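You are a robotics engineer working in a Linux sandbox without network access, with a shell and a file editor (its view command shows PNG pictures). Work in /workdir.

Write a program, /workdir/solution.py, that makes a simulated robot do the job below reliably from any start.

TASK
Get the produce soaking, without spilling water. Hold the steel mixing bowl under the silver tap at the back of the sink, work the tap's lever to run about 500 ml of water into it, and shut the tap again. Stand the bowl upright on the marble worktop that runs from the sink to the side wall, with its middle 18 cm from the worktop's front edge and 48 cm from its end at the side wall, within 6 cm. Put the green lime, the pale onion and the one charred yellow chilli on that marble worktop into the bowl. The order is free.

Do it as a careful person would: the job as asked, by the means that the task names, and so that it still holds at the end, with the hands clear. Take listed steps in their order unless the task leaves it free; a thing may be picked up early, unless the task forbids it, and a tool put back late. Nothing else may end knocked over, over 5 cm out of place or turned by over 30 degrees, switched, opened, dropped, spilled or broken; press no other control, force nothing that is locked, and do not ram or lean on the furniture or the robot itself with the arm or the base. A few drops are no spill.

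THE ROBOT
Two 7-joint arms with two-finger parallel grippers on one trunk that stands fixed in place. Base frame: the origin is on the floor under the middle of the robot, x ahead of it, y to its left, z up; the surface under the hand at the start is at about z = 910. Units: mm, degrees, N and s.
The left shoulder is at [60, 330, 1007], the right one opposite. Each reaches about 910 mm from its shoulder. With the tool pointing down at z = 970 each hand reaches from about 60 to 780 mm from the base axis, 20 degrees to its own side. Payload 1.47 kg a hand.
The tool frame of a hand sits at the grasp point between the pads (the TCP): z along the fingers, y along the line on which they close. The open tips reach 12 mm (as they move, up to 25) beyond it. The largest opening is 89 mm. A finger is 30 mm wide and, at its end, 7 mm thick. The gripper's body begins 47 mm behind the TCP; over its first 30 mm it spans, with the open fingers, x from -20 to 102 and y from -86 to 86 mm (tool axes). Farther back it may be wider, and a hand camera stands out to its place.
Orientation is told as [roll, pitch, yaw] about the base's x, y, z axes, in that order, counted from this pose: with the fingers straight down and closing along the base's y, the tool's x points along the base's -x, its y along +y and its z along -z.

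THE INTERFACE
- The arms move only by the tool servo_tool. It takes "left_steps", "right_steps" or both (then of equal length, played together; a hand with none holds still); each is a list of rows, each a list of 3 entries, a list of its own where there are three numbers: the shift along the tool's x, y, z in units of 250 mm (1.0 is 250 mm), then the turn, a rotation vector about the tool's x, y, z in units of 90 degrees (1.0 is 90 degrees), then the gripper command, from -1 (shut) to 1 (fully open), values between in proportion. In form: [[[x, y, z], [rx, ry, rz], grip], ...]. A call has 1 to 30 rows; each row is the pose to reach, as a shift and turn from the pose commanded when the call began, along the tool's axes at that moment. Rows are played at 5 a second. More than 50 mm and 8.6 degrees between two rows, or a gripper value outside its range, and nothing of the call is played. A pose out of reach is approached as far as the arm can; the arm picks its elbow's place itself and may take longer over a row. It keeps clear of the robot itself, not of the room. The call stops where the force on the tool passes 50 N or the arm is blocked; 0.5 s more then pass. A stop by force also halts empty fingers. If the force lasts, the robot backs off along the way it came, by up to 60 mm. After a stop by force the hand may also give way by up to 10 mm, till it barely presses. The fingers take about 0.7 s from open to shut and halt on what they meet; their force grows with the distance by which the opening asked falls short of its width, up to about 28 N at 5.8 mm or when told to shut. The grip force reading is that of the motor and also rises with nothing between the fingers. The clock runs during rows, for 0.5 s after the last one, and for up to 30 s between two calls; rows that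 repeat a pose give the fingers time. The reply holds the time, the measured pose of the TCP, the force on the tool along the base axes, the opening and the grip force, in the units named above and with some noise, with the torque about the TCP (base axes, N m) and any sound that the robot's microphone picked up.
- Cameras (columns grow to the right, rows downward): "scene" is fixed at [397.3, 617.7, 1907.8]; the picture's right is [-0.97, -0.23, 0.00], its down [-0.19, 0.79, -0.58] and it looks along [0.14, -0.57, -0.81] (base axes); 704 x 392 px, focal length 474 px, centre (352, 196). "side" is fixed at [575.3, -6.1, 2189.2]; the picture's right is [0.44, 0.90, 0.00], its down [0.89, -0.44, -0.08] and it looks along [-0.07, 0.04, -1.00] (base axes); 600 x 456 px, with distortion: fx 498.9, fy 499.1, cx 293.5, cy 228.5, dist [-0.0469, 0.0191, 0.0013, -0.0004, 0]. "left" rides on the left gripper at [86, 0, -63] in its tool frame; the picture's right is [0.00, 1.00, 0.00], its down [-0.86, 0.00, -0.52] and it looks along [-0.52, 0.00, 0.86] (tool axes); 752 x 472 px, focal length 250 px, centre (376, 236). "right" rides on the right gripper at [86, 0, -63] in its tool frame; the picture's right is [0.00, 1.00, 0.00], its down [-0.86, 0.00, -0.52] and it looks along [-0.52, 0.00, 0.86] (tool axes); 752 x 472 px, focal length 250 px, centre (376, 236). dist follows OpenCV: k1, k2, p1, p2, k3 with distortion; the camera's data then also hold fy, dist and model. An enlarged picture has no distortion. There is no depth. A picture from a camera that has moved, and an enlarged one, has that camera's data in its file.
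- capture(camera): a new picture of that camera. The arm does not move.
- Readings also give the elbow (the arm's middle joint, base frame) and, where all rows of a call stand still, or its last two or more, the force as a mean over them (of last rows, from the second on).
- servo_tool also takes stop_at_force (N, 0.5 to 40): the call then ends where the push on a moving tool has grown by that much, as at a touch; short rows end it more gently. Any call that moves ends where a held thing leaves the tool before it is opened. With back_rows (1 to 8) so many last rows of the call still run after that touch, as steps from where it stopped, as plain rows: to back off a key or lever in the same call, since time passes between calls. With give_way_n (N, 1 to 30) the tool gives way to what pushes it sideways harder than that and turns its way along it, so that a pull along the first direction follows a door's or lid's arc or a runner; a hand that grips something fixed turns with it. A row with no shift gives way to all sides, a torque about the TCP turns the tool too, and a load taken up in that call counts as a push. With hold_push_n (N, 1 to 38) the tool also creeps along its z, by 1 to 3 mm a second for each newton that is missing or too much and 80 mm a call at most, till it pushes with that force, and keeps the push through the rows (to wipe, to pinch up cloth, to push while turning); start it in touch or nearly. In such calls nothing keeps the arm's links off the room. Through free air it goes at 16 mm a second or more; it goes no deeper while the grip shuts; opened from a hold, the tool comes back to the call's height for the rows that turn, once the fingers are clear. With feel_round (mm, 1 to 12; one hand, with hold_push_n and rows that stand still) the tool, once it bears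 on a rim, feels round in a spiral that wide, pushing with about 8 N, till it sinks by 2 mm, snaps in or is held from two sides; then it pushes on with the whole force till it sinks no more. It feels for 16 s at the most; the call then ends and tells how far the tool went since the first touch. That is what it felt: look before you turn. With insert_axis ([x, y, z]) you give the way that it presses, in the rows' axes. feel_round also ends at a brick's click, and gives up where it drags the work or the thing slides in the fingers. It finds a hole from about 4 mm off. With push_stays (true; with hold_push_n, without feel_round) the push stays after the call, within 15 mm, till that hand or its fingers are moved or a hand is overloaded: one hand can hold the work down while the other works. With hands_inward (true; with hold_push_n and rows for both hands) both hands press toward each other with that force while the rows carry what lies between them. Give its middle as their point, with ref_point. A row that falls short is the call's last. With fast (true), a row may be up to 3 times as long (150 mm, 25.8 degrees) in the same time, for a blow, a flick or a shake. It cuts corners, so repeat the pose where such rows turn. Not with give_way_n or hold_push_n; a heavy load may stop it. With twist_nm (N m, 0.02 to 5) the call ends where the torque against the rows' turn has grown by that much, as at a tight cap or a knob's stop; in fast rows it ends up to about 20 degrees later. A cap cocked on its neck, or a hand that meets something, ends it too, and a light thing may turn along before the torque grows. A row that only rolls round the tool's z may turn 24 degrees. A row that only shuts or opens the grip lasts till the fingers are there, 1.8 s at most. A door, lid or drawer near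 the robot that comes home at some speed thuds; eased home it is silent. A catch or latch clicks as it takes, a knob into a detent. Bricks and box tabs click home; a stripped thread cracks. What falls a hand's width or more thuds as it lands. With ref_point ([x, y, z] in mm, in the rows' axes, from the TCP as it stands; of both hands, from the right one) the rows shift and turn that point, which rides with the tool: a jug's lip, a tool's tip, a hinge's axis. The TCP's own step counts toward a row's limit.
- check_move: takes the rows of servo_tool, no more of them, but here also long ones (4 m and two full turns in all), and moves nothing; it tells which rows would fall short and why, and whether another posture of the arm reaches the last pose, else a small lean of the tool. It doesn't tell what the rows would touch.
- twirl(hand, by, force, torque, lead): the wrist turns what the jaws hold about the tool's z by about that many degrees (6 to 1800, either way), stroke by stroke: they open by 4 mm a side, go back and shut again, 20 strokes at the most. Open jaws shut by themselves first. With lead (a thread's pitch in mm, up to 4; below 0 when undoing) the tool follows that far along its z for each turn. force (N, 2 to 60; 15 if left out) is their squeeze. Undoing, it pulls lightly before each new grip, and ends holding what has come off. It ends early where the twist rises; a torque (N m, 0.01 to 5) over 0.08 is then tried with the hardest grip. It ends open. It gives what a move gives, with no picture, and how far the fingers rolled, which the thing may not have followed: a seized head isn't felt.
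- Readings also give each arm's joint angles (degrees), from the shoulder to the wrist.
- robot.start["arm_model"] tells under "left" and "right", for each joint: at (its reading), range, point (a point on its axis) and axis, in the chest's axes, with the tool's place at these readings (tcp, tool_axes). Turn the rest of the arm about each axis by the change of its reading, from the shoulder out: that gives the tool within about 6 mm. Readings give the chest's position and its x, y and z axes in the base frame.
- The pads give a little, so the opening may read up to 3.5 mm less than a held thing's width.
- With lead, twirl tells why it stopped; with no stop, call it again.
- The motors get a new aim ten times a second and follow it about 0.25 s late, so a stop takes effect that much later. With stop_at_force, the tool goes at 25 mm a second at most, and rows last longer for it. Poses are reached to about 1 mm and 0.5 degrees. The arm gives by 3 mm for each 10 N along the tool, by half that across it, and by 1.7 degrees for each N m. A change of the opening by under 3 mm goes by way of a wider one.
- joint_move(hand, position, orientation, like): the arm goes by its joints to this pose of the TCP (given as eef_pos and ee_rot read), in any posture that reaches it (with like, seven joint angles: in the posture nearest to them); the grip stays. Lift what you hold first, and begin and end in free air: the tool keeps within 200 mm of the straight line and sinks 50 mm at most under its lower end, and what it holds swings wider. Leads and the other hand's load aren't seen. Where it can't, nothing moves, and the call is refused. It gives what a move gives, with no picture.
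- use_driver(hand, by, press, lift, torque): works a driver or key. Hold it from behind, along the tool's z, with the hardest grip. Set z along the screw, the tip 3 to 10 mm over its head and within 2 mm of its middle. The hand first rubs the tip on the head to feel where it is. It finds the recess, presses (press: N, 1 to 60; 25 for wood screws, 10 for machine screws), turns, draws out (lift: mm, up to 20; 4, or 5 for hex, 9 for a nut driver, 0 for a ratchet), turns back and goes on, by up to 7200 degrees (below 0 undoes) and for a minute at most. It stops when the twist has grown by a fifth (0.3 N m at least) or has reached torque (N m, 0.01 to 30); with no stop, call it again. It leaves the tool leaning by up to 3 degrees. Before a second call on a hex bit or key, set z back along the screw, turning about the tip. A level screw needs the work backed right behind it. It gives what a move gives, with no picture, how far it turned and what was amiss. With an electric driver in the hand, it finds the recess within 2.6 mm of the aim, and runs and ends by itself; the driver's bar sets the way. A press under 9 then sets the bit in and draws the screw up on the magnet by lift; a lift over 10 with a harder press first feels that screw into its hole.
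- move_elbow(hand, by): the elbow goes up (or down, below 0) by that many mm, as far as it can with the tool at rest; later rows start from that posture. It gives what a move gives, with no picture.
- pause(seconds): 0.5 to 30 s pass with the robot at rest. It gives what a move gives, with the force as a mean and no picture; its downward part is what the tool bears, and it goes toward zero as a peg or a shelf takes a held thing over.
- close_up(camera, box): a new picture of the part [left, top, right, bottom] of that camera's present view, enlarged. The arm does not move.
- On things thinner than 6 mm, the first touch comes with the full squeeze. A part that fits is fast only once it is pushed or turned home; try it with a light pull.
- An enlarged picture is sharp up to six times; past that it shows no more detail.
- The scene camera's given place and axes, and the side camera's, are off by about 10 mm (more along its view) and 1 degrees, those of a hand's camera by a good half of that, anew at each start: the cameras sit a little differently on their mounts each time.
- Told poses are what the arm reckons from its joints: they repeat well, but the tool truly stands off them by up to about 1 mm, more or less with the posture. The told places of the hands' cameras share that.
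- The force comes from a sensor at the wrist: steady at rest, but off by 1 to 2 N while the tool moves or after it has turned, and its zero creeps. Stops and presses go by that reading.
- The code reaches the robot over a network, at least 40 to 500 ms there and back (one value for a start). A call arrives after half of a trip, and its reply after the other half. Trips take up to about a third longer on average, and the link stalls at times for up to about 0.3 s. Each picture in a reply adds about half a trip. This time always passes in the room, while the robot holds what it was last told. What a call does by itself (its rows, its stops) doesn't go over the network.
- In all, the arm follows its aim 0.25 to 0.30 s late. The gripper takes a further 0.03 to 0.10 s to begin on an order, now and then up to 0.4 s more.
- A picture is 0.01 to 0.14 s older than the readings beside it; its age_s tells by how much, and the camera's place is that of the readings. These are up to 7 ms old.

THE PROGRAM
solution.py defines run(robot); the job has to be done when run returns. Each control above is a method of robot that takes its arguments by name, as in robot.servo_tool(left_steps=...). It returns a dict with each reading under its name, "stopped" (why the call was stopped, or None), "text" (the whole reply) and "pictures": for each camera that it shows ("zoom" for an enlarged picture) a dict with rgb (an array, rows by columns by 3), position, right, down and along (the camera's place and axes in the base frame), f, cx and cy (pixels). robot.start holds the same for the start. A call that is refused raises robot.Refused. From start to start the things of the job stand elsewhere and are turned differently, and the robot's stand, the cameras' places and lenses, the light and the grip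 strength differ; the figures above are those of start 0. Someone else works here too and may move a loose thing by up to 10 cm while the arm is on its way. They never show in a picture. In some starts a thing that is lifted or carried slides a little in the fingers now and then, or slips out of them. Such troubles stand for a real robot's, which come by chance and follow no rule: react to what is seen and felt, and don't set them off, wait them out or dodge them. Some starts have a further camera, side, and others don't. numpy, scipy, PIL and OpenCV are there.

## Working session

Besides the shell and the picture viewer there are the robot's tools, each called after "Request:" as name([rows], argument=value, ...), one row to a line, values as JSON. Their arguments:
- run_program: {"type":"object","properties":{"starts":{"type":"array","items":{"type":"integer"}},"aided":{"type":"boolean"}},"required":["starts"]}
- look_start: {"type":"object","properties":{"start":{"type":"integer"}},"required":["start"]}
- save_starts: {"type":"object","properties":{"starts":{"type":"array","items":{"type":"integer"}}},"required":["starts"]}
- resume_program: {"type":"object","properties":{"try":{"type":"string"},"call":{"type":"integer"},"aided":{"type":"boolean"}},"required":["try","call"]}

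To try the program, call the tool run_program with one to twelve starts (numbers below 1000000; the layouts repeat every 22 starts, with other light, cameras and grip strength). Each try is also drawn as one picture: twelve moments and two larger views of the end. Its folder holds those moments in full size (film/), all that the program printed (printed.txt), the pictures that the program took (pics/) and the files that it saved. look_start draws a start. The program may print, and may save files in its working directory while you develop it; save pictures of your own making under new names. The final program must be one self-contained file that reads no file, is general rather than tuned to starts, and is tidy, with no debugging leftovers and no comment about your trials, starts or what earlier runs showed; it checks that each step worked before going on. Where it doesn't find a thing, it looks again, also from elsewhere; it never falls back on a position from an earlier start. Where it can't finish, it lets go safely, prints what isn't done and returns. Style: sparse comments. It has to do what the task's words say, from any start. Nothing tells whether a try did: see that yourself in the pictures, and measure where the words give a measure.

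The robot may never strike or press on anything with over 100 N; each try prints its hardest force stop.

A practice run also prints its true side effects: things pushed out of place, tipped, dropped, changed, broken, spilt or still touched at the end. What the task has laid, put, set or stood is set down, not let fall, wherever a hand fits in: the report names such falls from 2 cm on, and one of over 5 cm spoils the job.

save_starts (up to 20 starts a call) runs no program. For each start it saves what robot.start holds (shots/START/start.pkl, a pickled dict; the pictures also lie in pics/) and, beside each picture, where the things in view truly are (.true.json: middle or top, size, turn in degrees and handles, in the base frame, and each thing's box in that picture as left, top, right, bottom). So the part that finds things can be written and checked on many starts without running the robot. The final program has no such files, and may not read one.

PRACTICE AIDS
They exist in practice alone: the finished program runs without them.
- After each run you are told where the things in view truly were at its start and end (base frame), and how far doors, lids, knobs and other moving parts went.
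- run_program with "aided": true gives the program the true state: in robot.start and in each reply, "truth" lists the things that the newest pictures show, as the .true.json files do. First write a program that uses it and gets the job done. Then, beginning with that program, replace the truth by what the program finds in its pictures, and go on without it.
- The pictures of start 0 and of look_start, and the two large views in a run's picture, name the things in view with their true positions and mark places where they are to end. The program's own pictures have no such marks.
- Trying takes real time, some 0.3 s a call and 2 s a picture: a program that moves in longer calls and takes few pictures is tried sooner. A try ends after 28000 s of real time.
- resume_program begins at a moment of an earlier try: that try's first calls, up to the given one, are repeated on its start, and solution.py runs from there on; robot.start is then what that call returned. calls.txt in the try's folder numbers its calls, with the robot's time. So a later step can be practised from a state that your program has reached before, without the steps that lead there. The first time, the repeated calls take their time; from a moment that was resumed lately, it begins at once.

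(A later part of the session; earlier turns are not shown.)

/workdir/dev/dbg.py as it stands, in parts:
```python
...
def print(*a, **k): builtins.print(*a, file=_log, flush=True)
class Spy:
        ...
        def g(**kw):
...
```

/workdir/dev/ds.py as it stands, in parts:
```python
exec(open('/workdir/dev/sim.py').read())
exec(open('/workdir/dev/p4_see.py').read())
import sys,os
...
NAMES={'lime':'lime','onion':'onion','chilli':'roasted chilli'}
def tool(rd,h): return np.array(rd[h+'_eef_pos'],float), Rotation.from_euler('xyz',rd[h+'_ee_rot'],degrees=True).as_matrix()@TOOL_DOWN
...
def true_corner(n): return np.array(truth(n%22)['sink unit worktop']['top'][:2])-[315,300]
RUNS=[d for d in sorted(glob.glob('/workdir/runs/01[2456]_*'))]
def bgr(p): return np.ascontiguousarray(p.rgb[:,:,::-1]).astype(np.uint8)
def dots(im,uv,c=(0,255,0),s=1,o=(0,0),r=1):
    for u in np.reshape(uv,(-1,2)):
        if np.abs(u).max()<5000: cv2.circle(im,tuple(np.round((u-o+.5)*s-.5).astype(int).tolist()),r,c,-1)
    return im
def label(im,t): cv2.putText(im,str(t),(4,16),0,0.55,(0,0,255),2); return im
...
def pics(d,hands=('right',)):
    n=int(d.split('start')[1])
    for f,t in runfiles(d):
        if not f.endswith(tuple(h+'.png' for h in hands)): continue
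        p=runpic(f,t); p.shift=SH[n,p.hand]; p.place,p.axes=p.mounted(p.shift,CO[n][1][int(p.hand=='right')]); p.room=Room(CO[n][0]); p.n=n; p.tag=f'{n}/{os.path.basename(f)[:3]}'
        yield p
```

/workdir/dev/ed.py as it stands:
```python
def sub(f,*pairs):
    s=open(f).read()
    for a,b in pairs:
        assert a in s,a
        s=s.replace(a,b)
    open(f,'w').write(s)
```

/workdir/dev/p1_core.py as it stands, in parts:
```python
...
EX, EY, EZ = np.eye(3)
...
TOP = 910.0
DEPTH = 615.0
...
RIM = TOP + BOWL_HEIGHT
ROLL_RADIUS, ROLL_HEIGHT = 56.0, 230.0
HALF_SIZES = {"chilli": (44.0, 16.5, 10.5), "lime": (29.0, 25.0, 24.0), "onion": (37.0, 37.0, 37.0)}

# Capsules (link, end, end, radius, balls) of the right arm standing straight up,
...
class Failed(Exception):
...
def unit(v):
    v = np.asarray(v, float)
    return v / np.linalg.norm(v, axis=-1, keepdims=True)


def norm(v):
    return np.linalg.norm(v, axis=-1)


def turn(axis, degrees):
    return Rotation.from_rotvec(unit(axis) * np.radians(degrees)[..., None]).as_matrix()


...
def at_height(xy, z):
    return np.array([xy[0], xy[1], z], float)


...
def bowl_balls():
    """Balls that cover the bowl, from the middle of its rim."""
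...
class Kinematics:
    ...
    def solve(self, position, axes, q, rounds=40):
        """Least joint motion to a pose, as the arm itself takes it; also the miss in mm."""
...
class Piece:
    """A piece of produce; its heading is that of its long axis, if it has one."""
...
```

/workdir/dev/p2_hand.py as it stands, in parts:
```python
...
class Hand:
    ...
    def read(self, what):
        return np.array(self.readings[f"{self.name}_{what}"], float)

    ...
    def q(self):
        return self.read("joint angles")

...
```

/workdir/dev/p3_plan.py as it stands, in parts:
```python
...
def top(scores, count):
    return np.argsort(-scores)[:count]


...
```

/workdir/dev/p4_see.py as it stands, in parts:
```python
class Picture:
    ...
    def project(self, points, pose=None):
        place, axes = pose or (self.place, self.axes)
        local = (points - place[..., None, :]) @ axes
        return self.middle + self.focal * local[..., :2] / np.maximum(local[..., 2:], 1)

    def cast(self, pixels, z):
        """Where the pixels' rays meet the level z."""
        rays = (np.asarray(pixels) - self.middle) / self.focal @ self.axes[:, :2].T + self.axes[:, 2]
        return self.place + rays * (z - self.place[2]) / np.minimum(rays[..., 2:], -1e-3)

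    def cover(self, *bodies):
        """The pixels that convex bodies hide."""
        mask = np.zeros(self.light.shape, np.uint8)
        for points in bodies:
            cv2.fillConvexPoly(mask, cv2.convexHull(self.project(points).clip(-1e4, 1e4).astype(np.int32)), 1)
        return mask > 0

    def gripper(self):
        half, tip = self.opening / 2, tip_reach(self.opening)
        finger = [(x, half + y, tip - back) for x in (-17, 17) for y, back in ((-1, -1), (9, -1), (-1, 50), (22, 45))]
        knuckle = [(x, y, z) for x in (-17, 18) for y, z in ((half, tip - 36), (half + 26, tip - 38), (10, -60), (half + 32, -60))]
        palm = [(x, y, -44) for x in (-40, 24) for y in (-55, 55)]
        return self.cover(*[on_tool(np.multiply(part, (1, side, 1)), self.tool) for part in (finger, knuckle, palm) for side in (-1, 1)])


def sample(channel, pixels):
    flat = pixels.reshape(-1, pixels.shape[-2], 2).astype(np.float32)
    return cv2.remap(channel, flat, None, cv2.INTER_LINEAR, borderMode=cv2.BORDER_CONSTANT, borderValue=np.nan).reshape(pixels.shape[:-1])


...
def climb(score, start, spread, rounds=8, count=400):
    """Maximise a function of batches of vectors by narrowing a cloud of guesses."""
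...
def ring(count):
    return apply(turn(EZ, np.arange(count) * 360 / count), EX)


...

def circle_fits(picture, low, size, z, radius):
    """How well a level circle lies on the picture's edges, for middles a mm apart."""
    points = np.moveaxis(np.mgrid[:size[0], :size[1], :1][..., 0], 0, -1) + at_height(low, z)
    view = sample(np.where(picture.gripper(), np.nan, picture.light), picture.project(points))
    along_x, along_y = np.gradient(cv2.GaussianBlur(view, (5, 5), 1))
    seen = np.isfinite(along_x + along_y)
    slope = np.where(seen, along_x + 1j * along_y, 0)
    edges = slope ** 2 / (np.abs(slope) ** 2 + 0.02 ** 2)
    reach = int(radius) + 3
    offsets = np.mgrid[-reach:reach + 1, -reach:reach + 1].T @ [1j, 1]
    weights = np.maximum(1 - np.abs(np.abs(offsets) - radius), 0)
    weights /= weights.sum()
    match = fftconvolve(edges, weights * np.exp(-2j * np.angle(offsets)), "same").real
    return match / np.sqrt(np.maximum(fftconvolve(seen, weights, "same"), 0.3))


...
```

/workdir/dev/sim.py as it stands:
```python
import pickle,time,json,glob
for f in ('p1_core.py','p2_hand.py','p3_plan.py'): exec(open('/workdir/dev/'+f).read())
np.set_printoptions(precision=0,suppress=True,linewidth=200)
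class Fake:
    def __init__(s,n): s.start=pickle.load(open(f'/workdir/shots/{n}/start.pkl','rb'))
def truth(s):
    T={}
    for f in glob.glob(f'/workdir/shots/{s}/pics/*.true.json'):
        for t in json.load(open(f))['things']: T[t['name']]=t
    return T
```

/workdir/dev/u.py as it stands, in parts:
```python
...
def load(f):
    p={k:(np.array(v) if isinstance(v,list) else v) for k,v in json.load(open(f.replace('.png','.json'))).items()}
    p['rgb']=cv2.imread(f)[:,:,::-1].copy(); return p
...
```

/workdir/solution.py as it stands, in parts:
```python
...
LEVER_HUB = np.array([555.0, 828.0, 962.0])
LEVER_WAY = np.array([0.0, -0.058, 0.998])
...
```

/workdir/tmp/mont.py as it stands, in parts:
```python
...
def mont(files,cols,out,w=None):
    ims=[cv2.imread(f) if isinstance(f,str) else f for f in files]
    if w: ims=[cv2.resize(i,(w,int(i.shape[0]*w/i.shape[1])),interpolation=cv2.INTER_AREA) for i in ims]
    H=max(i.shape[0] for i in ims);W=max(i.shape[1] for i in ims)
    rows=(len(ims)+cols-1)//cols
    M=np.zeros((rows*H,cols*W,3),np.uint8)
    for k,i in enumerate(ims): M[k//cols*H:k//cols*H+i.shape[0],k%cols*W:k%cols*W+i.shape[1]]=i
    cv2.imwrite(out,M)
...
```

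View /workdir/tmp/m.png

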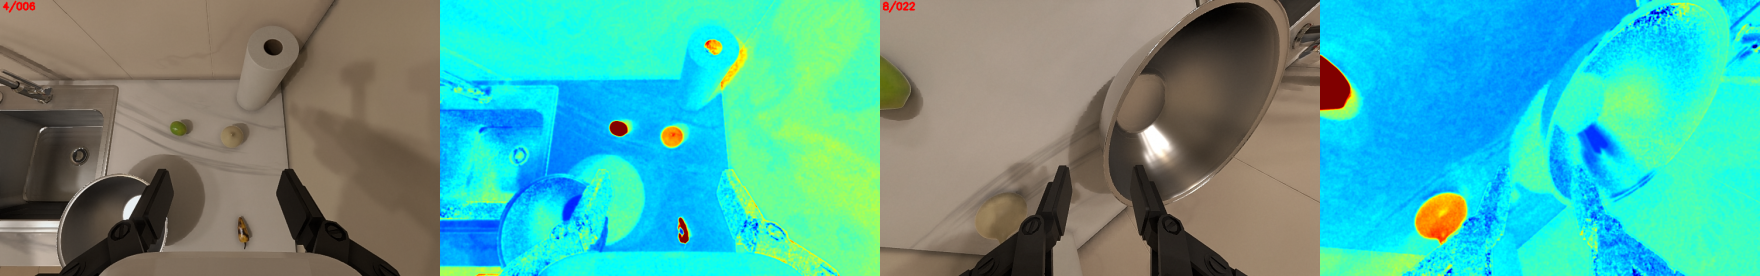

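```bash
cd /workdir && python3 - <<'E'
exec(open('/workdir/dev/ed.py').read())
s=open('/workdir/dev/p4_see.py').read()
s=s[:s.index("def circle_fits")]+'''def level_grid(low, size, z, pitch=1):
    return np.moveaxis(np.mgrid[:size[0]:pitch, :size[1]:pitch, :1][..., 0], 0, -1) + at_height(low, z)


def circle_fits(picture, low, size, z, radius):
    """How well a level circle lies on the picture's edges, for middles a mm apart."""
    view = sample(np.where(picture.gripper(), np.nan, picture.light), picture.project(level_grid(low, size, z)))
    along_x, along_y = np.gradient(cv2.GaussianBlur(view, (5, 5), 1))
    seen = np.isfinite(along_x + along_y)
    slope = np.where(seen, along_x + 1j * along_y, 0)
    edges = slope ** 2 / (np.abs(slope) ** 2 + 0.02 ** 2)
    reach = int(radius) + 3
    offsets = np.mgrid[-reach:reach + 1, -reach:reach + 1].T @ [1j, 1]
    weights = np.maximum(1 - np.abs(np.abs(offsets) - radius), 0)
    weights /= weights.sum()
    match = fftconvolve(edges, weights * np.exp(-2j * np.angle(offsets)), "same").real
    return match / np.sqrt(np.maximum(fftconvolve(seen, weights, "same"), 0.3))


def find_circles(picture, low, size, circles, least):
    fits = np.mean([circle_fits(picture, low, size, z, radius) for z, radius in circles], 0)
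    picture.fit = fits.max()  # DEBUG
    return low + np.unravel_index(np.argmax(fits), size) if fits.max() > least else None


def find_bowl(picture, room):
    return find_circles(picture, room.corner[:2] + [-110, -10], (740, 790), BOWL_EDGES, 0.36)


def find_roll(picture, room):
    rings = [(TOP + ROLL_HEIGHT, radius) for radius in (ROLL_CORE, ROLL_RADIUS)]
    return find_circles(picture, room.corner[:2], (640, 640), rings, 0.0)


def tints(picture, room):
    """How much greener and yellower than the marble each pixel is, and the pixels of the bowl."""
    red, green, blue = np.moveaxis(np.log(cv2.GaussianBlur(picture.rgb, (0, 0), 1) + 6), 2, 0)
    bowl = picture.cover(bowl_balls()[:, :3] * 1.1 + at_height(room.bowl, RIM + 6))
    marble = picture.project(level_grid(room.corner[:2] + 15, (595, 595), TOP, 5))
    colours = [np.where(picture.gripper(), np.nan, tint) for tint in (green - red, (red + green) / 2 - blue)]
    plain = np.array([sample(np.where(bowl, np.nan, tint), marble).ravel() for tint in colours])
    plain = plain[:, np.isfinite(plain[1])]
    if plain.shape[1] < 50:
        raise Failed("the worktop isn't in view")
    plain = plain[:, plain[1] <= np.percentile(plain[1], 60)].mean(1)
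    return colours[0] - plain[0], colours[1] - plain[1], bowl


def ramp(value, low, high):
    return np.clip((value - low) / (high - low), 0, 1)


def likeness(name, green, yellow):
    if name == "lime":
        return ramp(yellow, 0.2, 0.7) * ramp(green, 0, 0.06)
    if name == "chilli":
        return ramp(yellow, 0.1, 0.4) * ramp(green, -0.08, -0.18)
    return ramp(yellow + 1.5 * green, 0.02, 0.14) * ramp(yellow, 0.55, 0.4) * ramp(green, 0.04, 0)


def find_ball(picture, alike, radius, middles):
    """The middle of the ball whose outline best parts alike pixels from others, and how well it does."""
    def fit(middles, blur):
        sight = middles - picture.place
        share = np.minimum(radius / norm(sight), 0.9)[:, None, None]
        across = unit(np.cross(sight, picture.axes[:, 0]))
        outline = radius / np.sqrt(1 - share ** 2) * (ring(32)[:, :2] @ np.stack([across, unit(np.cross(sight, across))], 1))
        core, inner, outer = (sample(alike, picture.project(middles[:, None] + outline * k)) for k in (0.5, 1 - blur, 1 + blur))
        return np.nan_to_num(inner - outer).mean(1) * np.nan_to_num(core).mean(1)

    best = middles[np.argmax(fit(middles, 0.25))]
    shift, _ = climb(lambda shifts: fit(best + shifts @ np.eye(2, 3), 0.1), [0, 0], 4, 5, 150)
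    best = best + at_height(shift, 0)
    return best, fit(best[None], 0.2)[0]


def find_chilli(picture, alike, room):
    """The char breaks the chilli's colour into patches; its body is their hull."""
    length, width, height = HALF_SIZES["chilli"]
    view = sample(alike, picture.project(level_grid(room.corner + [-30, 16, 0], (640, 640), TOP + height + 2)))
    patches = view > 0.5
    groups, count = ndimage.label(ndimage.maximum_filter(patches, 15))
    if not count:
        return None
    body = groups == 1 + np.argmax(ndimage.sum_labels(view > 0.95, groups, np.arange(count) + 1))
    hull = cv2.convexHull(np.argwhere(body & patches))
    m = cv2.moments(hull)
    picture.fit = (m["m00"], np.isnan(view[body]).mean())  # DEBUG
    if not 600 < m["m00"] < 3200 or np.isnan(view[body]).mean() > 0.03:
        return None
    middle = np.array([m["m10"], m["m01"]]) / m["m00"]
    heading = np.degrees(np.arctan2(2 * m["mu11"], m["mu20"] - m["mu02"])) / 2
    return Piece("chilli", room.corner[:2] + [-30, 16] + middle, heading)


def find_piece(picture, room, name):
    """The piece where it lies on the worktop, or None."""
    green, yellow, bowl = tints(picture, room)
    alike = np.where(bowl, np.nan, likeness(name, green, yellow))
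    if name == "chilli":
        return find_chilli(picture, alike, room)
    length, width, height = HALF_SIZES[name]
    middles = level_grid(room.corner + [5, width, 0], (DEPTH - width, 630 - width), TOP + height, 5)
    middle, fit = find_ball(picture, alike, (length + width) / 2, middles.reshape(-1, 3))
    picture.fit = fit  # DEBUG
    return Piece(name, middle) if fit > 0.1 else None
'''
open('/workdir/dev/p4_see.py','w').write(s)
sub('/workdir/dev/p1_core.py',("ROLL_RADIUS, ROLL_HEIGHT = 56.0, 230.0","BOWL_EDGES = [(RIM - 5.5, 122.5), (RIM - 1.7, 129.3)]\nROLL_CORE, ROLL_RADIUS, ROLL_HEIGHT = 20.0, 56.0, 230.0"))
E
cat > tmp/d.py <<'E'
exec(open('/workdir/dev/ds.py').read())
from multiprocessing import Pool
def one(d):
  out=[];last={}
  for p in pics(d):
    last.update(p.T); b=last.get('steel mixing bowl'); p.room.bowl=np.array(b['centre'][:2])
    if b['centre'][2]<960: continue
    for n,N in NAMES.items():
        t0=time.time(); p.fit=0
        try: r=find_piece(p,p.room,n)
        except Failed: r=None
        t=last.get(N) or truth(p.n)[N]; c=np.array(t['centre']); on=c[2]<955 and norm(c[:2]-p.room.bowl)>90
        hid=p.gripper()|p.cover(bowl_balls()[:, :3] * 1.1 + at_height(p.room.bowl, RIM + 6))
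        vis=np.isfinite(sample(np.where(hid,np.nan,p.light),p.project(ring(24)*HALF_SIZES[n][0]*.9+c))).mean() if on else -1
        e=(r.centre-c)[:2] if r else np.array([np.nan]*2); dh=0
        if r and n=='chilli':
            dh=(r.heading-t['yaw']+90)%180-90; e=(turn(EZ,-t['yaw'])@[*e,0])[:2]
        out.append((p.tag,n,norm(c-p.tool[0]),vis,*e,dh,np.ravel(p.fit)[0],time.time()-t0))
  return out
R=sum(Pool(2).map(one,RUNS),[]); pickle.dump(R,open('tmp/piece.pkl','wb'))
E
cat > tmp/d2.py <<'E'
import pickle,numpy as np
R=pickle.load(open('tmp/piece.pkl','rb')); np.set_printoptions(precision=2,suppress=True,linewidth=200)
for n in ('lime','onion','chilli'):
    Q=[r for r in R if r[1]==n and r[2]>45]; A=np.array([r[2:] for r in Q]); e=np.hypot(A[:,2],A[:,3]); print(n,'time',A[:,6].mean())
    for lo,hi in ((-1,-.5),(0,.1),(.1,.6),(.6,.95),(.95,1.1)):
      for far in (0,1):
        k=(A[:,1]>=lo)&(A[:,1]<hi)&((A[:,0]>140)==far); f=k&np.isfinite(e); g=f&(e<15); b=f&(e>=15)
        if k.any(): print(' ',lo,far,k.sum(),'found',g.sum(),b.sum(),*(['mean',A[g,2:5].mean(0),'sd',A[g,2:5].std(0),'max',round(e[g].max(),1),'fit',np.percentile(A[g,5],[0,10,50,100])] if g.any() else []),*(['BAD',np.percentile(A[b,5],[0,50,100]),Q[np.argmax(np.where(b,A[:,5],0))][0]] if b.any() else []))
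E
python3 tmp/d.py; python3 tmp/d2.py
```

```text
lime time 0.13029356279777396
  -1 1 197 found 0 0
  0 1 116 found 0 0
  0.1 0 1 found 1 0 mean [-1.25 -1.07  0.  ] sd [0. 0. 0.] max 1.6 fit [0.1 0.1 0.1 0.1]
  0.1 1 52 found 25 1 mean [-0.23  1.34  0.  ] sd [3.94 2.96 0.  ] max 8.6 fit [0.11 0.15 0.23 0.39] BAD [0.17 0.17 0.17] 1/098
  0.6 1 25 found 25 0 mean [-1.95 -0.1   0.  ] sd [3.2  3.59 0.  ] max 9.0 fit [0.24 0.3  0.47 0.73]
  0.95 0 49 found 49 0 mean [-0.57  0.13  0.  ] sd [2.25 2.38 0.  ] max 4.9 fit [0.52 0.6  0.73 0.87]
  0.95 1 197 found 197 0 mean [-1.21  0.25  0.  ] sd [3.81 3.2  0.  ] max 13.1 fit [0.34 0.62 0.72 0.96]
onion time 0.12192588586073655
  -1 1 77 found 0 4 BAD [0.1  0.12 0.14] 14/142
  0 1 169 found 0 0
  0.1 0 12 found 8 0 mean [1.75 0.36 0.  ] sd [2.59 4.88 0.  ] max 9.2 fit [0.18 0.18 0.24 0.34]
  0.1 1 46 found 17 8 mean [-5.09  4.62  0.  ] sd [3.62 6.44 0.  ] max 13.7 fit [0.11 0.13 0.24 0.32] BAD [0.1  0.22 0.38] 27/015
  0.6 0 5 found 5 0 mean [ 0.95 -0.53  0.  ] sd [2.31 4.84 0.  ] max 8.2 fit [0.26 0.33 0.56 0.61]
  0.6 1 36 found 28 7 mean [-3.92  1.69  0.  ] sd [3.95 3.79 0.  ] max 14.5 fit [0.25 0.4  0.58 0.75] BAD [0.12 0.17 0.58] 5/016
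  0.95 0 51 found 49 2 mean [ 2.33 -1.96  0.  ] sd [2.77 2.97 0.  ] max 11.9 fit [0.56 0.61 0.9  0.97] BAD [0.58 0.59 0.59] 0/151
  0.95 1 241 found 216 25 mean [-6.04  1.    0.  ] sd [3.95 3.97 0.  ] max 14.9 fit [0.34 0.75 0.91 0.98] BAD [0.19 0.81 0.9 ] 27/007
chilli time 0.05016077764379154
  -1 0 2 found 0 0
  -1 1 296 found 0 48 BAD [ 615.5   948.75 2098.  ] 1/146
  0 1 71 found 0 4 BAD [ 832.    971.75 1622.5 ] 19/006
  0.1 0 3 found 0 0
  0.1 1 43 found 0 0
  0.6 0 2 found 2 0 mean [ 0.6  -2.67 -6.09] sd [10.18  4.45  2.9 ] max 12.9 fit [1383.   1434.95 1642.75 1902.5 ]
  0.6 1 45 found 14 0 mean [ 2.21  0.54 -1.6 ] sd [3.23 2.12 3.38] max 7.7 fit [1503.   1540.2  1656.25 2177.  ]
  0.95 0 48 found 47 0 mean [ 1.91  0.02 -1.94] sd [2.59 0.71 0.79] max 5.2 fit [1390.  1472.4 1565.5 1845.5]
  0.95 1 126 found 125 0 mean [ 2.18  0.93 -0.95] sd [3.22 2.55 3.21] max 11.1 fit [1341.5 1429.6 1566.5 2546. ]
```

```bash
cd /workdir && cat >> dev/ds.py <<'E'
def get(tag):
    n,k=tag.split('/'); d=[d for d in RUNS if d.endswith('start'+n)][-1]; last={}
    for p in pics(d,('left','right')):
        last.update(p.T)
        if p.tag==tag and (k!='000' or p.hand=='right'): p.last=last; p.room.bowl=np.array(last['steel mixing bowl']['centre'][:2]); return p
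def heat(a): return cv2.applyColorMap(np.nan_to_num(a*200+55).astype(np.uint8),2)
E
cat > tmp/c.py <<'E'
exec(open('/workdir/dev/ds.py').read())
ims=[]
for a in sys.argv[1:]:
    tag,n=a.split(':'); p=get(tag); g,y,b=tints(p,p.room); r=find_piece(p,p.room,n); im=label(bgr(p),tag)
    t=p.last[NAMES[n]]; print(tag,t['centre'],t['size'],t.get('yaw'),r and r.centre,p.fit)
    dots(im,p.project(np.array([t['centre']])),(0,255,0),r=3)
    if r: dots(im,p.project(r.centre[None]),(0,0,255),r=3)
    ims+=[im,heat(np.where(b,np.nan,likeness(n,g,y)))]
mont(ims,4,'tmp/m.png',440)
E
python3 tmp/c.py 0/151:onion 27/007:onion 5/016:onion 27/015:onion 1/146:chilli 19/006:chilli 14/142:onion 1/098:lime
```

```text
0/151 [708.0, -298.0, 949.0] [74.0, 74.0, 78.0] 102.0 [ 711.  -314.2  947. ] 0.5930074
27/007 [839.0, -293.0, 949.0] [74.0, 74.0, 78.0] -15.0 [ 822.3 -293.4  947. ] 0.90366
5/016 [839.0, -293.0, 949.0] [74.0, 74.0, 78.0] -15.0 [ 825.  -299.9  947. ] 0.5761166
27/015 [839.0, -293.0, 949.0] [74.0, 74.0, 78.0] -15.0 [ 823.3 -298.8  947. ] 0.3778762
1/146 [585.0, -151.0, 927.0] [88.0, 33.0, 21.0] 133.0 [ 359.2 -291.8  920.5] (2098.0, np.float64(0.0))
19/006 [421.0, -476.0, 920.0] [88.0, 33.0, 21.0] -76.0 [ 361.  -250.1  920.5] (1622.5, np.float64(0.0))
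14/142 [480.0, -83.0, 952.0] [74.0, 74.0, 78.0] -59.0 [ 318.1 -222.7  947. ] 0.1438033Traceback (most recent call last):
  File "/workdir/tmp/c.py", line 5, in <module>
    t=p.last[NAMES[n]]; print(tag,t['centre'],t['size'],t.get('yaw'),r and r.centre,p.fit)
                                              ~^^^^^^^^
KeyError: 'size'
```

View /workdir/tmp/m.png

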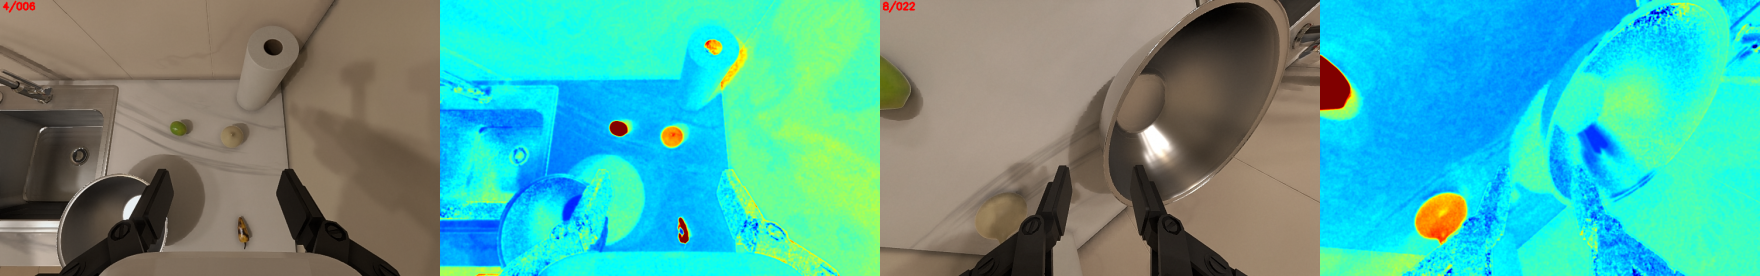

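```bash
cd /workdir && sed -i "s/t\['size'\]/t.get('size')/" tmp/c.py; python3 tmp/c.py 0/151:onion 27/007:onion 5/016:onion 27/015:onion 1/146:chilli 19/006:chilli 14/142:onion 1/098:lime | tail -1; python3 -c "
exec(open('/workdir/dev/ds.py').read()); print(truth(0)['lime'])"
```

```text
1/098 [699.0, -491.0, 934.0] None None [ 708.1 -504.6  934. ] 0.16984928
{'name': 'lime', 'centre': [686.0, -413.0, 934.0], 'corners': [[704.0, -392.0, 936.0], [671.0, -390.0, 929.0], [668.0, -434.0, 931.0], [698.0, -437.0, 930.0]], 'top_z': 957.0, 'box': [151, 305, 182, 327]}
```

View /workdir/tmp/m.png

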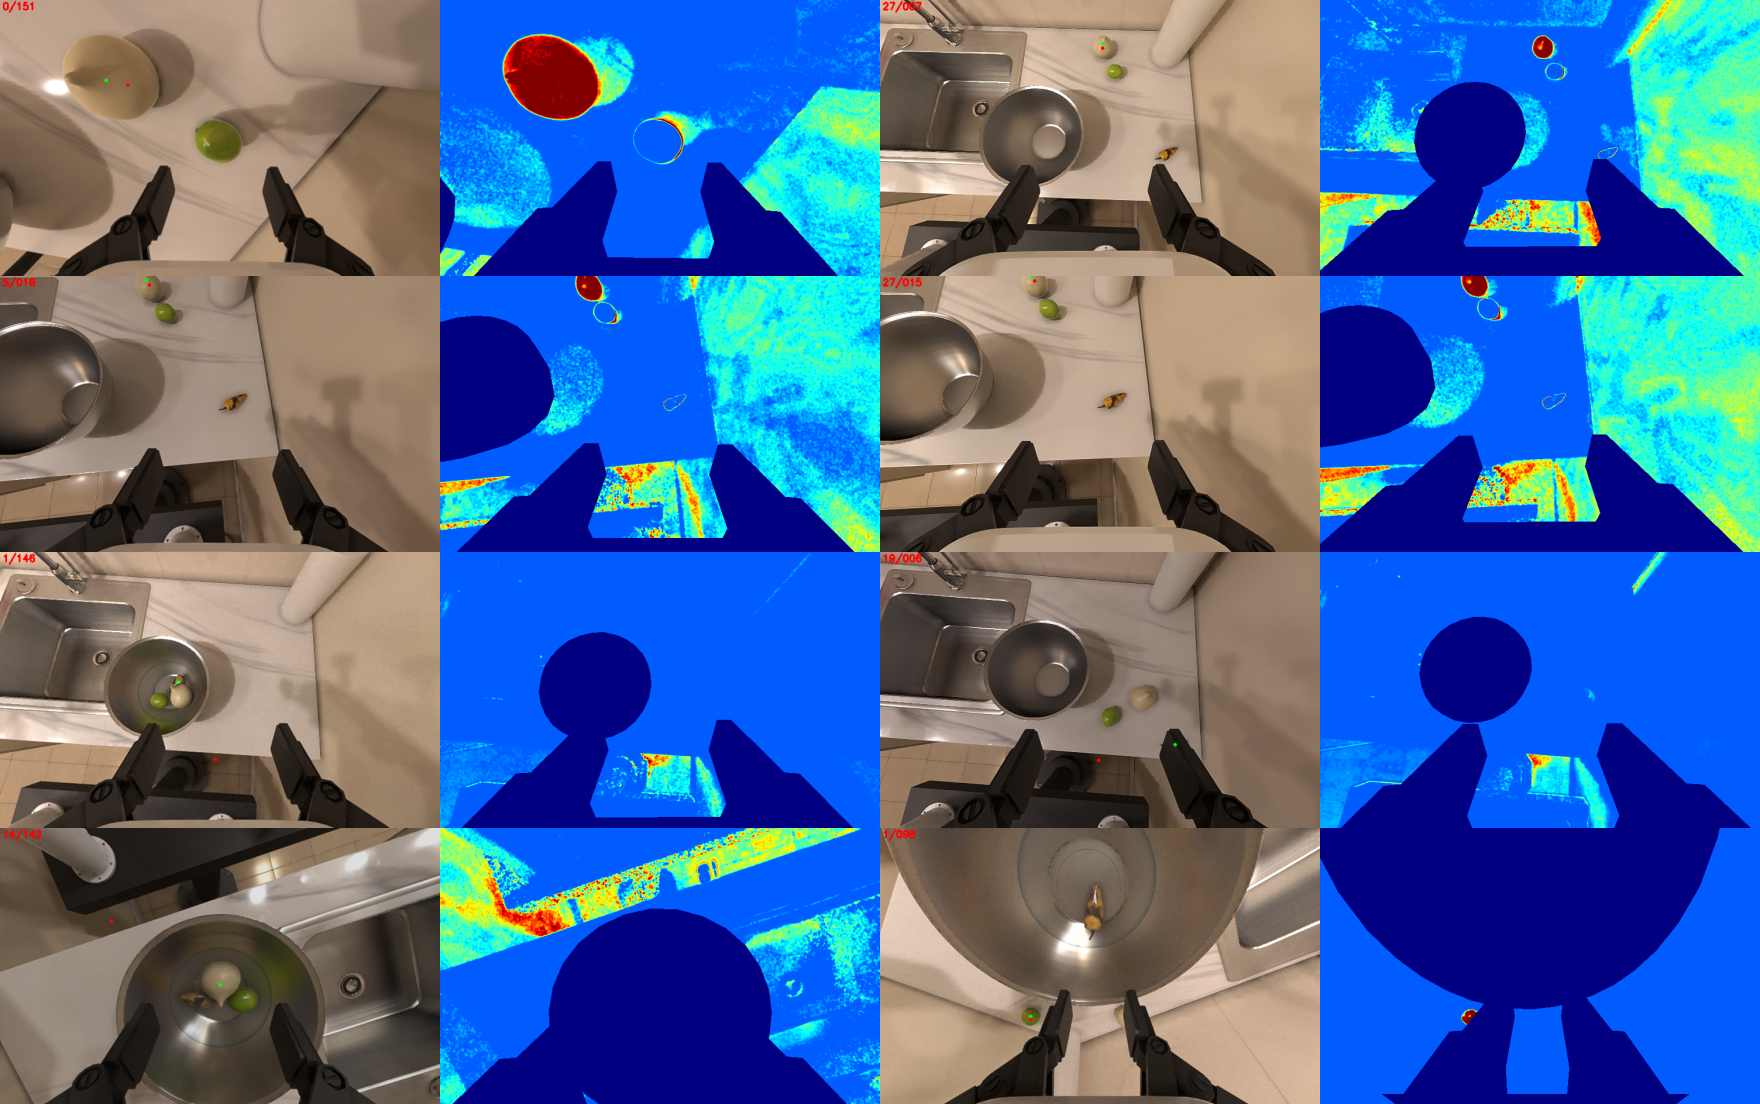

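```bash
cd /workdir && python3 - <<'E'
s=open('/workdir/dev/p4_see.py').read()
a=s.index("def find_ball"); b=s.index("def find_chilli")
s=s[:a]+'''def outline_fits(picture, alike, middles, shapes, blur):
    """How well ellipsoids (unit balls stretched by `shapes`) part alike pixels from others."""
    sight = np.linalg.solve(shapes, (middles - picture.place)[..., None])[..., 0]
    across = unit(np.cross(sight, [0.6, 0.8, 0]))
    outline = ring(32)[:, :2] @ np.stack([across, unit(np.cross(sight, across))], 1) @ shapes.swapaxes(-1, -2)
    outline /= np.sqrt(np.maximum(1 - norm(sight) ** -2, 0.2))[:, None, None]
    core, inner, outer = (sample(alike, picture.project(middles[:, None] + outline * k)) for k in (0.5, 1 - blur, 1 + blur))
    return np.nan_to_num(inner - outer).mean(1) * np.nan_to_num(core).mean(1)


'''+s[b:]
open('/workdir/dev/p4_see.py','w').write(s)
E
cat > tmp/e.py <<'E'
exec(open('/workdir/dev/ds.py').read())
from multiprocessing import Pool
import itertools
G={'onion':np.array(list(itertools.product([34,35,36,37,38,39],[24,26,28,30,32,34],[24,26,28,30,32,34],[0]))),'lime':np.array(list(itertools.product([24,25.5,27,28.5,30],[21.5,23,24.5,26],[20,22,24,26],range(0,180,30))))}
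def one(n):
  out=[]
  for d in RUNS:
   last={}
   for p in pics(d):
    last.update(p.T); b=last.get('steel mixing bowl'); p.room.bowl=np.array(b['centre'][:2]); t=p.T.get(NAMES[n])
    if not t or t['centre'][2]>955 or norm(p.room.bowl-t['centre'][:2])<100 or norm(p.tool[0]-t['centre'])<45 or b['centre'][2]<960: continue
    try: g,y,bw=tints(p,p.room)
    except Failed: continue
    al=np.where(bw,np.nan,likeness(n,g,y)); P=G[n]
    sh=turn(EZ,P[:,3])*(P[:,[0,0,1]] if n=='onion' else P[:,[0,1,1]])[:,None,:]
    f=outline_fits(p,al,at_height(t['centre'],TOP)+P[:,2:3]*EZ,sh,.06)
    if n=='lime': f=f.reshape(-1,6).max(1)
    out.append((norm(p.tool[0]-t['centre'])<140,f))
  for k in (0,1):
    m=np.mean([f for c,f in out if c==k],0); P=G[n][::6 if n=='lime' else 1]
    print(n,k,[(P[i,:3].tolist(),round(float(m[i]),3)) for i in top(m,4)])
Pool(2).map(one,['onion','lime'])
E
python3 tmp/e.py
```

```text
onion 0 [([36, 32, 26], 0.271), ([36, 34, 26], 0.27), ([36, 30, 26], 0.268), ([37, 30, 26], 0.267)]
onion 1 [([36, 32, 28], 0.618), ([36, 34, 28], 0.612), ([36, 30, 28], 0.606), ([36, 34, 26], 0.604)]
lime 0 [([27.0, 23.0, 22.0], 0.296), ([28.5, 23.0, 22.0], 0.289), ([27.0, 23.0, 20.0], 0.287), ([28.5, 21.5, 22.0], 0.283)]
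lime 1 [([27.0, 23.0, 24.0], 0.644), ([27.0, 23.0, 22.0], 0.611), ([28.5, 23.0, 22.0], 0.597), ([28.5, 23.0, 24.0], 0.594)]
```

```bash
cd /workdir && python3 - <<'E'
exec(open('/workdir/dev/ed.py').read())
s=open('/workdir/dev/p4_see.py').read()
s=s[:s.index("def find_chilli")]+'''def find_round(picture, alike, name, places):
    """The place (x, y, heading) near one of these at which the lime or onion fits best, and how well."""
    axes, height = SHAPES[name]

    def fits(guesses, blur, axes):
        return outline_fits(picture, alike, guesses * [1, 1, 0] + (places[0, 2] + height) * EZ, turn(EZ, guesses[:, 2]) * axes, blur)

    best = at_height(places[np.argmax(fits(places, 0.25, np.mean(axes)))], 0)
    best, _ = climb(lambda guesses: fits(guesses, 0.1, axes), best, [3, 3, 45], 6, 200)
    return best, fits(best[None], 0.2, axes)[0]


def find_chilli(picture, alike, low):
    """The char breaks the chilli's colour into patches; its body is their hull."""
    view = sample(alike, picture.project(level_grid(low, (610, 630), TOP + 12)))
    patches = view > 0.5
    groups, count = ndimage.label(ndimage.maximum_filter(patches, 15))
    strong = ndimage.sum_labels(view > 0.95, groups, np.arange(count) + 1)
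    if not count or strong.max() < 150:
        return None
    body = groups == 1 + np.argmax(strong)
    m = cv2.moments(cv2.convexHull(np.argwhere(body & patches)))
    picture.fit = (m["m00"], np.isnan(view[body]).mean())  # DEBUG
    if not 800 < m["m00"] < 3200 or np.isnan(view[body]).mean() > 0.03:
        return None
    heading = np.degrees(np.arctan2(2 * m["mu11"], m["mu20"] - m["mu02"])) / 2
    return Piece("chilli", low + np.array([m["m10"], m["m01"]]) / m["m00"], heading)


def find_piece(picture, room, name):
    """The piece where it lies on the worktop, or None."""
    green, yellow, bowl = tints(picture, room)
    alike = np.where(bowl, np.nan, likeness(name, green, yellow))
    floor = picture.cast(np.indices(alike.shape[::-1]).T, TOP)[..., 0] < room.corner[0] + 9
    if name == "chilli":
        return find_chilli(picture, alike * ~floor, room.corner[:2] + [0, 16])
    places = level_grid(room.corner + [10, 30, 0], (580, 600), TOP, 5).reshape(-1, 3)
    place, fit = find_round(picture, np.where(floor, np.nan, alike), name, places)
    picture.fit = fit  # DEBUG
    return Piece(name, place, place[2] if name == "lime" else None) if fit > 0.1 else None
'''
open('/workdir/dev/p4_see.py','w').write(s)
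sub('/workdir/dev/p1_core.py',('"onion": (37.0, 37.0, 37.0)}\n','''"onion": (37.0, 37.0, 34.0)}
SHAPES = {"lime": ((27.5, 23.0, 23.0), 23.5), "onion": ((36.0, 36.0, 31.5), 28.5)}
'''))
E
python3 tmp/d.py; python3 tmp/d2.py
cat > tmp/f.py <<'E'
exec(open('/workdir/dev/ds.py').read())
np.set_printoptions(precision=2)
for d in RUNS:
    o=[]
    for k,p in enumerate(pics(d)):
        if k>5: break
        r=find_roll(p,p.room); o.append('%d,%d %.2f'%(*(r-p.room.corner[:2]),p.fit))
        if 'kitchen roll' in p.T and k==2: t=np.array(p.T['kitchen roll']['centre'][:2])-p.room.corner[:2]; o.append(str(t.round())+str(p.T['kitchen roll'].get('size')))
    print(p.n,' | '.join(o))
E
python3 tmp/f.py
```

```text
lime time 0.1335064185844673
  -1 1 197 found 0 0
  0 1 116 found 0 0
  0.1 0 1 found 1 0 mean [-6.35 -0.19  0.  ] sd [0. 0. 0.] max 6.3 fit [0.13 0.13 0.13 0.13]
  0.1 1 52 found 32 0 mean [0.61 0.49 0.  ] sd [1.89 3.04 0.  ] max 10.1 fit [0.12 0.14 0.29 0.53]
  0.6 1 25 found 25 0 mean [-0.16  0.4   0.  ] sd [1.14 1.67 0.  ] max 4.3 fit [0.27 0.37 0.65 0.81]
  0.95 0 49 found 49 0 mean [-0.47  0.15  0.  ] sd [0.9  1.14 0.  ] max 2.4 fit [0.33 0.71 0.9  0.98]
  0.95 1 197 found 197 0 mean [-1.36  0.43  0.  ] sd [1.94 1.53 0.  ] max 6.9 fit [0.51 0.86 0.97 1.  ]
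onion time 0.136078087463858
  -1 1 77 found 0 0
  0 1 169 found 0 0
  0.1 0 12 found 10 0 mean [-1.23 -0.04  0.  ] sd [2.65 2.21 0.  ] max 5.1 fit [0.12 0.13 0.31 0.44]
  0.1 1 46 found 28 1 mean [-1.76  0.13  0.  ] sd [3.13 2.49 0.  ] max 10.7 fit [0.11 0.13 0.27 0.42] BAD [0.12 0.12 0.12] 13/000
  0.6 0 5 found 5 0 mean [-3.19 -0.05  0.  ] sd [1.21 2.21 0.  ] max 4.7 fit [0.49 0.53 0.61 0.76]
  0.6 1 36 found 34 1 mean [-0.55 -0.55  0.  ] sd [3.09 2.39 0.  ] max 10.4 fit [0.12 0.38 0.6  0.83] BAD [0.22 0.22 0.22] 27/036
  0.95 0 51 found 51 0 mean [-0.3  -0.71  0.  ] sd [0.96 1.03 0.  ] max 4.4 fit [0.77 0.85 0.93 0.96]
  0.95 1 241 found 240 1 mean [-1.81 -0.57  0.  ] sd [2.45 1.81 0.  ] max 9.5 fit [0.37 0.84 0.92 0.99] BAD [0.45 0.45 0.45] 1/000
chilli time 0.055923470910990015
  -1 0 2 found 0 0
  -1 1 296 found 0 0
  0 1 71 found 0 0
  0.1 0 3 found 0 0
  0.1 1 43 found 0 0
  0.6 0 2 found 2 0 mean [ 0.29 -2.41 -5.73] sd [9.17 4.14 3.1 ] max 11.5 fit [1422.   1472.75 1675.75 1929.5 ]
  0.6 1 45 found 14 0 mean [ 2.11  0.5  -1.63] sd [3.03 1.94 3.42] max 7.4 fit [1504.5  1549.75 1665.5  2204.5 ]
  0.95 0 48 found 48 0 mean [ 1.92  0.03 -1.93] sd [2.36 0.69 0.74] max 5.0 fit [1398.   1475.35 1576.5  1874.5 ]
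  0.95 1 126 found 126 0 mean [ 2.21  0.83 -0.97] sd [3.   2.39 3.2 ] max 9.9 fit [1334.5  1435.75 1565.5  2564.5 ]
0 160,427 0.35 | 213,410 0.32 | 563,120 0.69 | [570. 119.][112.0, 112.0, 230.0] | 282,517 0.33 | 159,347 0.29 | 565,125 0.66
1 61,365 0.27 | 190,322 0.33 | 516,71 0.73 | [519.  69.][112.0, 112.0, 230.0] | 246,453 0.38 | 102,248 0.46 | 517,73 0.71
13 105,364 0.26 | 236,349 0.39 | 553,121 0.76 | [555. 120.][112.0, 112.0, 230.0] | 552,122 0.39 | 166,314 0.28 | 552,124 0.71
14 97,249 0.37 | 512,83 0.49 | 514,82 0.73 | [519.  77.][112.0, 112.0, 230.0] | 271,502 0.38 | 136,312 0.33 | 515,87 0.63
9 186,376 0.34 | 279,364 0.40 | 539,122 0.71 | [543. 120.][112.0, 112.0, 230.0] | 323,469 0.35 | 106,165 0.30 | 540,126 0.67
10 516,72 0.59 | 511,78 0.36 | 517,73 0.76 | [520.  71.][112.0, 112.0, 230.0] | 241,451 0.32 | 90,269 0.35 | 516,77 0.69
11 89,445 0.35 | 159,418 0.36 | 546,120 0.71 | [550. 120.][112.0, 112.0, 230.0] | 258,514 0.38 | 149,299 0.31 | 546,125 0.62
12 35,268 0.29 | 159,420 0.33 | 517,60 0.71 | [520.  56.][112.0, 112.0, 230.0] | 257,514 0.32 | 158,288 0.31 | 517,63 0.71
15 85,402 0.51 | 146,410 0.36 | 539,120 0.71 | [545. 120.][112.0, 112.0, 230.0] | 250,506 0.37 | 24,569 0.31 | 540,120 0.72
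16 538,124 0.47 | 132,411 0.36 | 538,119 0.68 | [545. 119.][112.0, 112.0, 230.0] | 237,508 0.38 | 106,300 0.32 | 539,124 0.63
2 94,430 0.33 | 291,368 0.35 | 554,123 0.73 | [561. 120.][112.0, 112.0, 230.0] | 553,134 0.42 | 112,333 0.32 | 556,128 0.64
3 557,123 0.48 | 170,414 0.37 | 558,119 0.78 | [560. 120.][112.0, 112.0, 230.0] | 266,512 0.39 | 152,294 0.32 | 558,122 0.70
4 41,446 0.34 | 284,352 0.38 | 553,119 0.79 | [554. 119.][112.0, 112.0, 230.0] | 553,119 0.46 | 203,172 0.31 | 552,121 0.71
5 148,355 0.35 | 278,301 0.34 | 515,93 0.72 | [520.  92.][112.0, 112.0, 230.0] | 243,514 0.39 | 128,316 0.30 | 516,96 0.67
6 28,424 0.26 | 493,120 0.72 | 492,119 0.76 | [494. 119.][112.0, 112.0, 230.0] | 233,514 0.40 | 101,155 0.29 | 492,120 0.69
7 85,375 0.34 | 153,371 0.34 | 517,79 0.74 | [519.  76.][112.0, 112.0, 230.0] | 266,466 0.41 | 104,259 0.35 | 516,83 0.68
8 189,426 0.34 | 293,387 0.39 | 517,76 0.78 | [519.  76.][112.0, 112.0, 230.0] | 365,460 0.43 | 215,327 0.29 | 517,78 0.72
17 114,320 0.27 | 164,419 0.36 | 555,121 0.75 | [556. 120.][112.0, 112.0, 230.0] | 264,513 0.34 | 107,330 0.31 | 554,124 0.68
18 544,122 0.52 | 262,403 0.33 | 543,121 0.72 | [548. 120.][112.0, 112.0, 230.0] | 546,121 0.40 | 184,338 0.31 | 544,124 0.66
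19 78,419 0.25 | 170,419 0.36 | 561,120 0.77 | [564. 119.][112.0, 112.0, 230.0] | 262,508 0.34 | 114,331 0.32 | 560,124 0.69
20 23,455 0.38 | 482,122 0.63 | 483,120 0.73 | [485. 119.][112.0, 112.0, 230.0] | 419,624 0.29 | 85,351 0.27 | 483,123 0.66
21 482,122 0.45 | 483,119 0.71 | 485,117 0.75 | [486. 119.][112.0, 112.0, 230.0] | 261,519 0.36 | 129,317 0.29 | 484,121 0.69
22 58,563 0.29 | 197,429 0.37 | 565,121 0.73 | [568. 121.][112.0, 112.0, 230.0] | 278,521 0.33 | 158,352 0.28 | 565,124 0.68
27 163,350 0.31 | 273,300 0.34 | 514,96 0.72 | [519.  93.][112.0, 112.0, 230.0] | 241,513 0.42 | 88,332 0.31 | 514,100 0.66
37 94,407 0.47 | 140,405 0.34 | 546,119 0.78 | [545. 120.][112.0, 112.0, 230.0] | 244,501 0.38 | 91,324 0.31 | 546,121 0.71
```

```bash
cd /workdir && cat > tmp/c.py <<'E'
exec(open('/workdir/dev/ds.py').read())
ims=[]
for d in RUNS[::2]:
    for k,p in enumerate(pics(d,('left',))):
        if k==1:
            hub=p.room.corner+LEVER_HUB; im=cv2.resize(bgr(p)[100:400,230:530],None,fx=1.5,fy=1.5,interpolation=cv2.INTER_CUBIC)
            dots(im,p.project(hub+np.array([0,30,60,82,98])[:,None]*LEVER_WAY),s=1.5,o=(230,100),r=2); ims.append(label(im,p.tag)); q=p
mont(ims[:11]+[cv2.resize(bgr(q),(450,282))],4,'tmp/m.png')
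print([t for t in q.T.values() if 'tap' in t['name']])
for n in range(22):
    T=truth(n); c=np.array([*true_corner(n),0]); print(n,[(k,np.array(t.get('centre'))-c,t.get('yaw')) for k,t in T.items() if 'tap' in k])
E
python3 tmp/c.py
```

```text
[{'name': 'tap lever', 'centre': [775.0, 258.0, 982.0], 'handles': [[775.0, 253.0, 1048.0]], 'moves': 'turns', 'axis': [0.0, -1.0, 0.0], 'pivot': [775.0, 272.0, 962.0], 'now': 0.0, 'shut_open': [0.0, 40.0]}, {'name': 'tap spout', 'centre': [697.0, 318.0, 1182.0], 'handles': [[585.0, 318.0, 1146.0]], 'moves': 'turns', 'axis': [0.0, 0.0, 1.0], 'pivot': [775.0, 318.0, 1002.0], 'now': 0.0, 'shut_open': [0.0, 60.0]}]
0 []
1 []
2 []
3 []
4 []
5 []
6 []
7 [('tap spout', array([ 477.,  887., 1182.]), None)]
8 [('tap spout', array([ 477.,  888., 1182.]), None)]
9 []
10 []
11 []
12 []
13 []
14 []
15 [('tap spout', array([ 477.,  887., 1182.]), None)]
16 []
17 []
18 []
19 []
20 []
21 []
```

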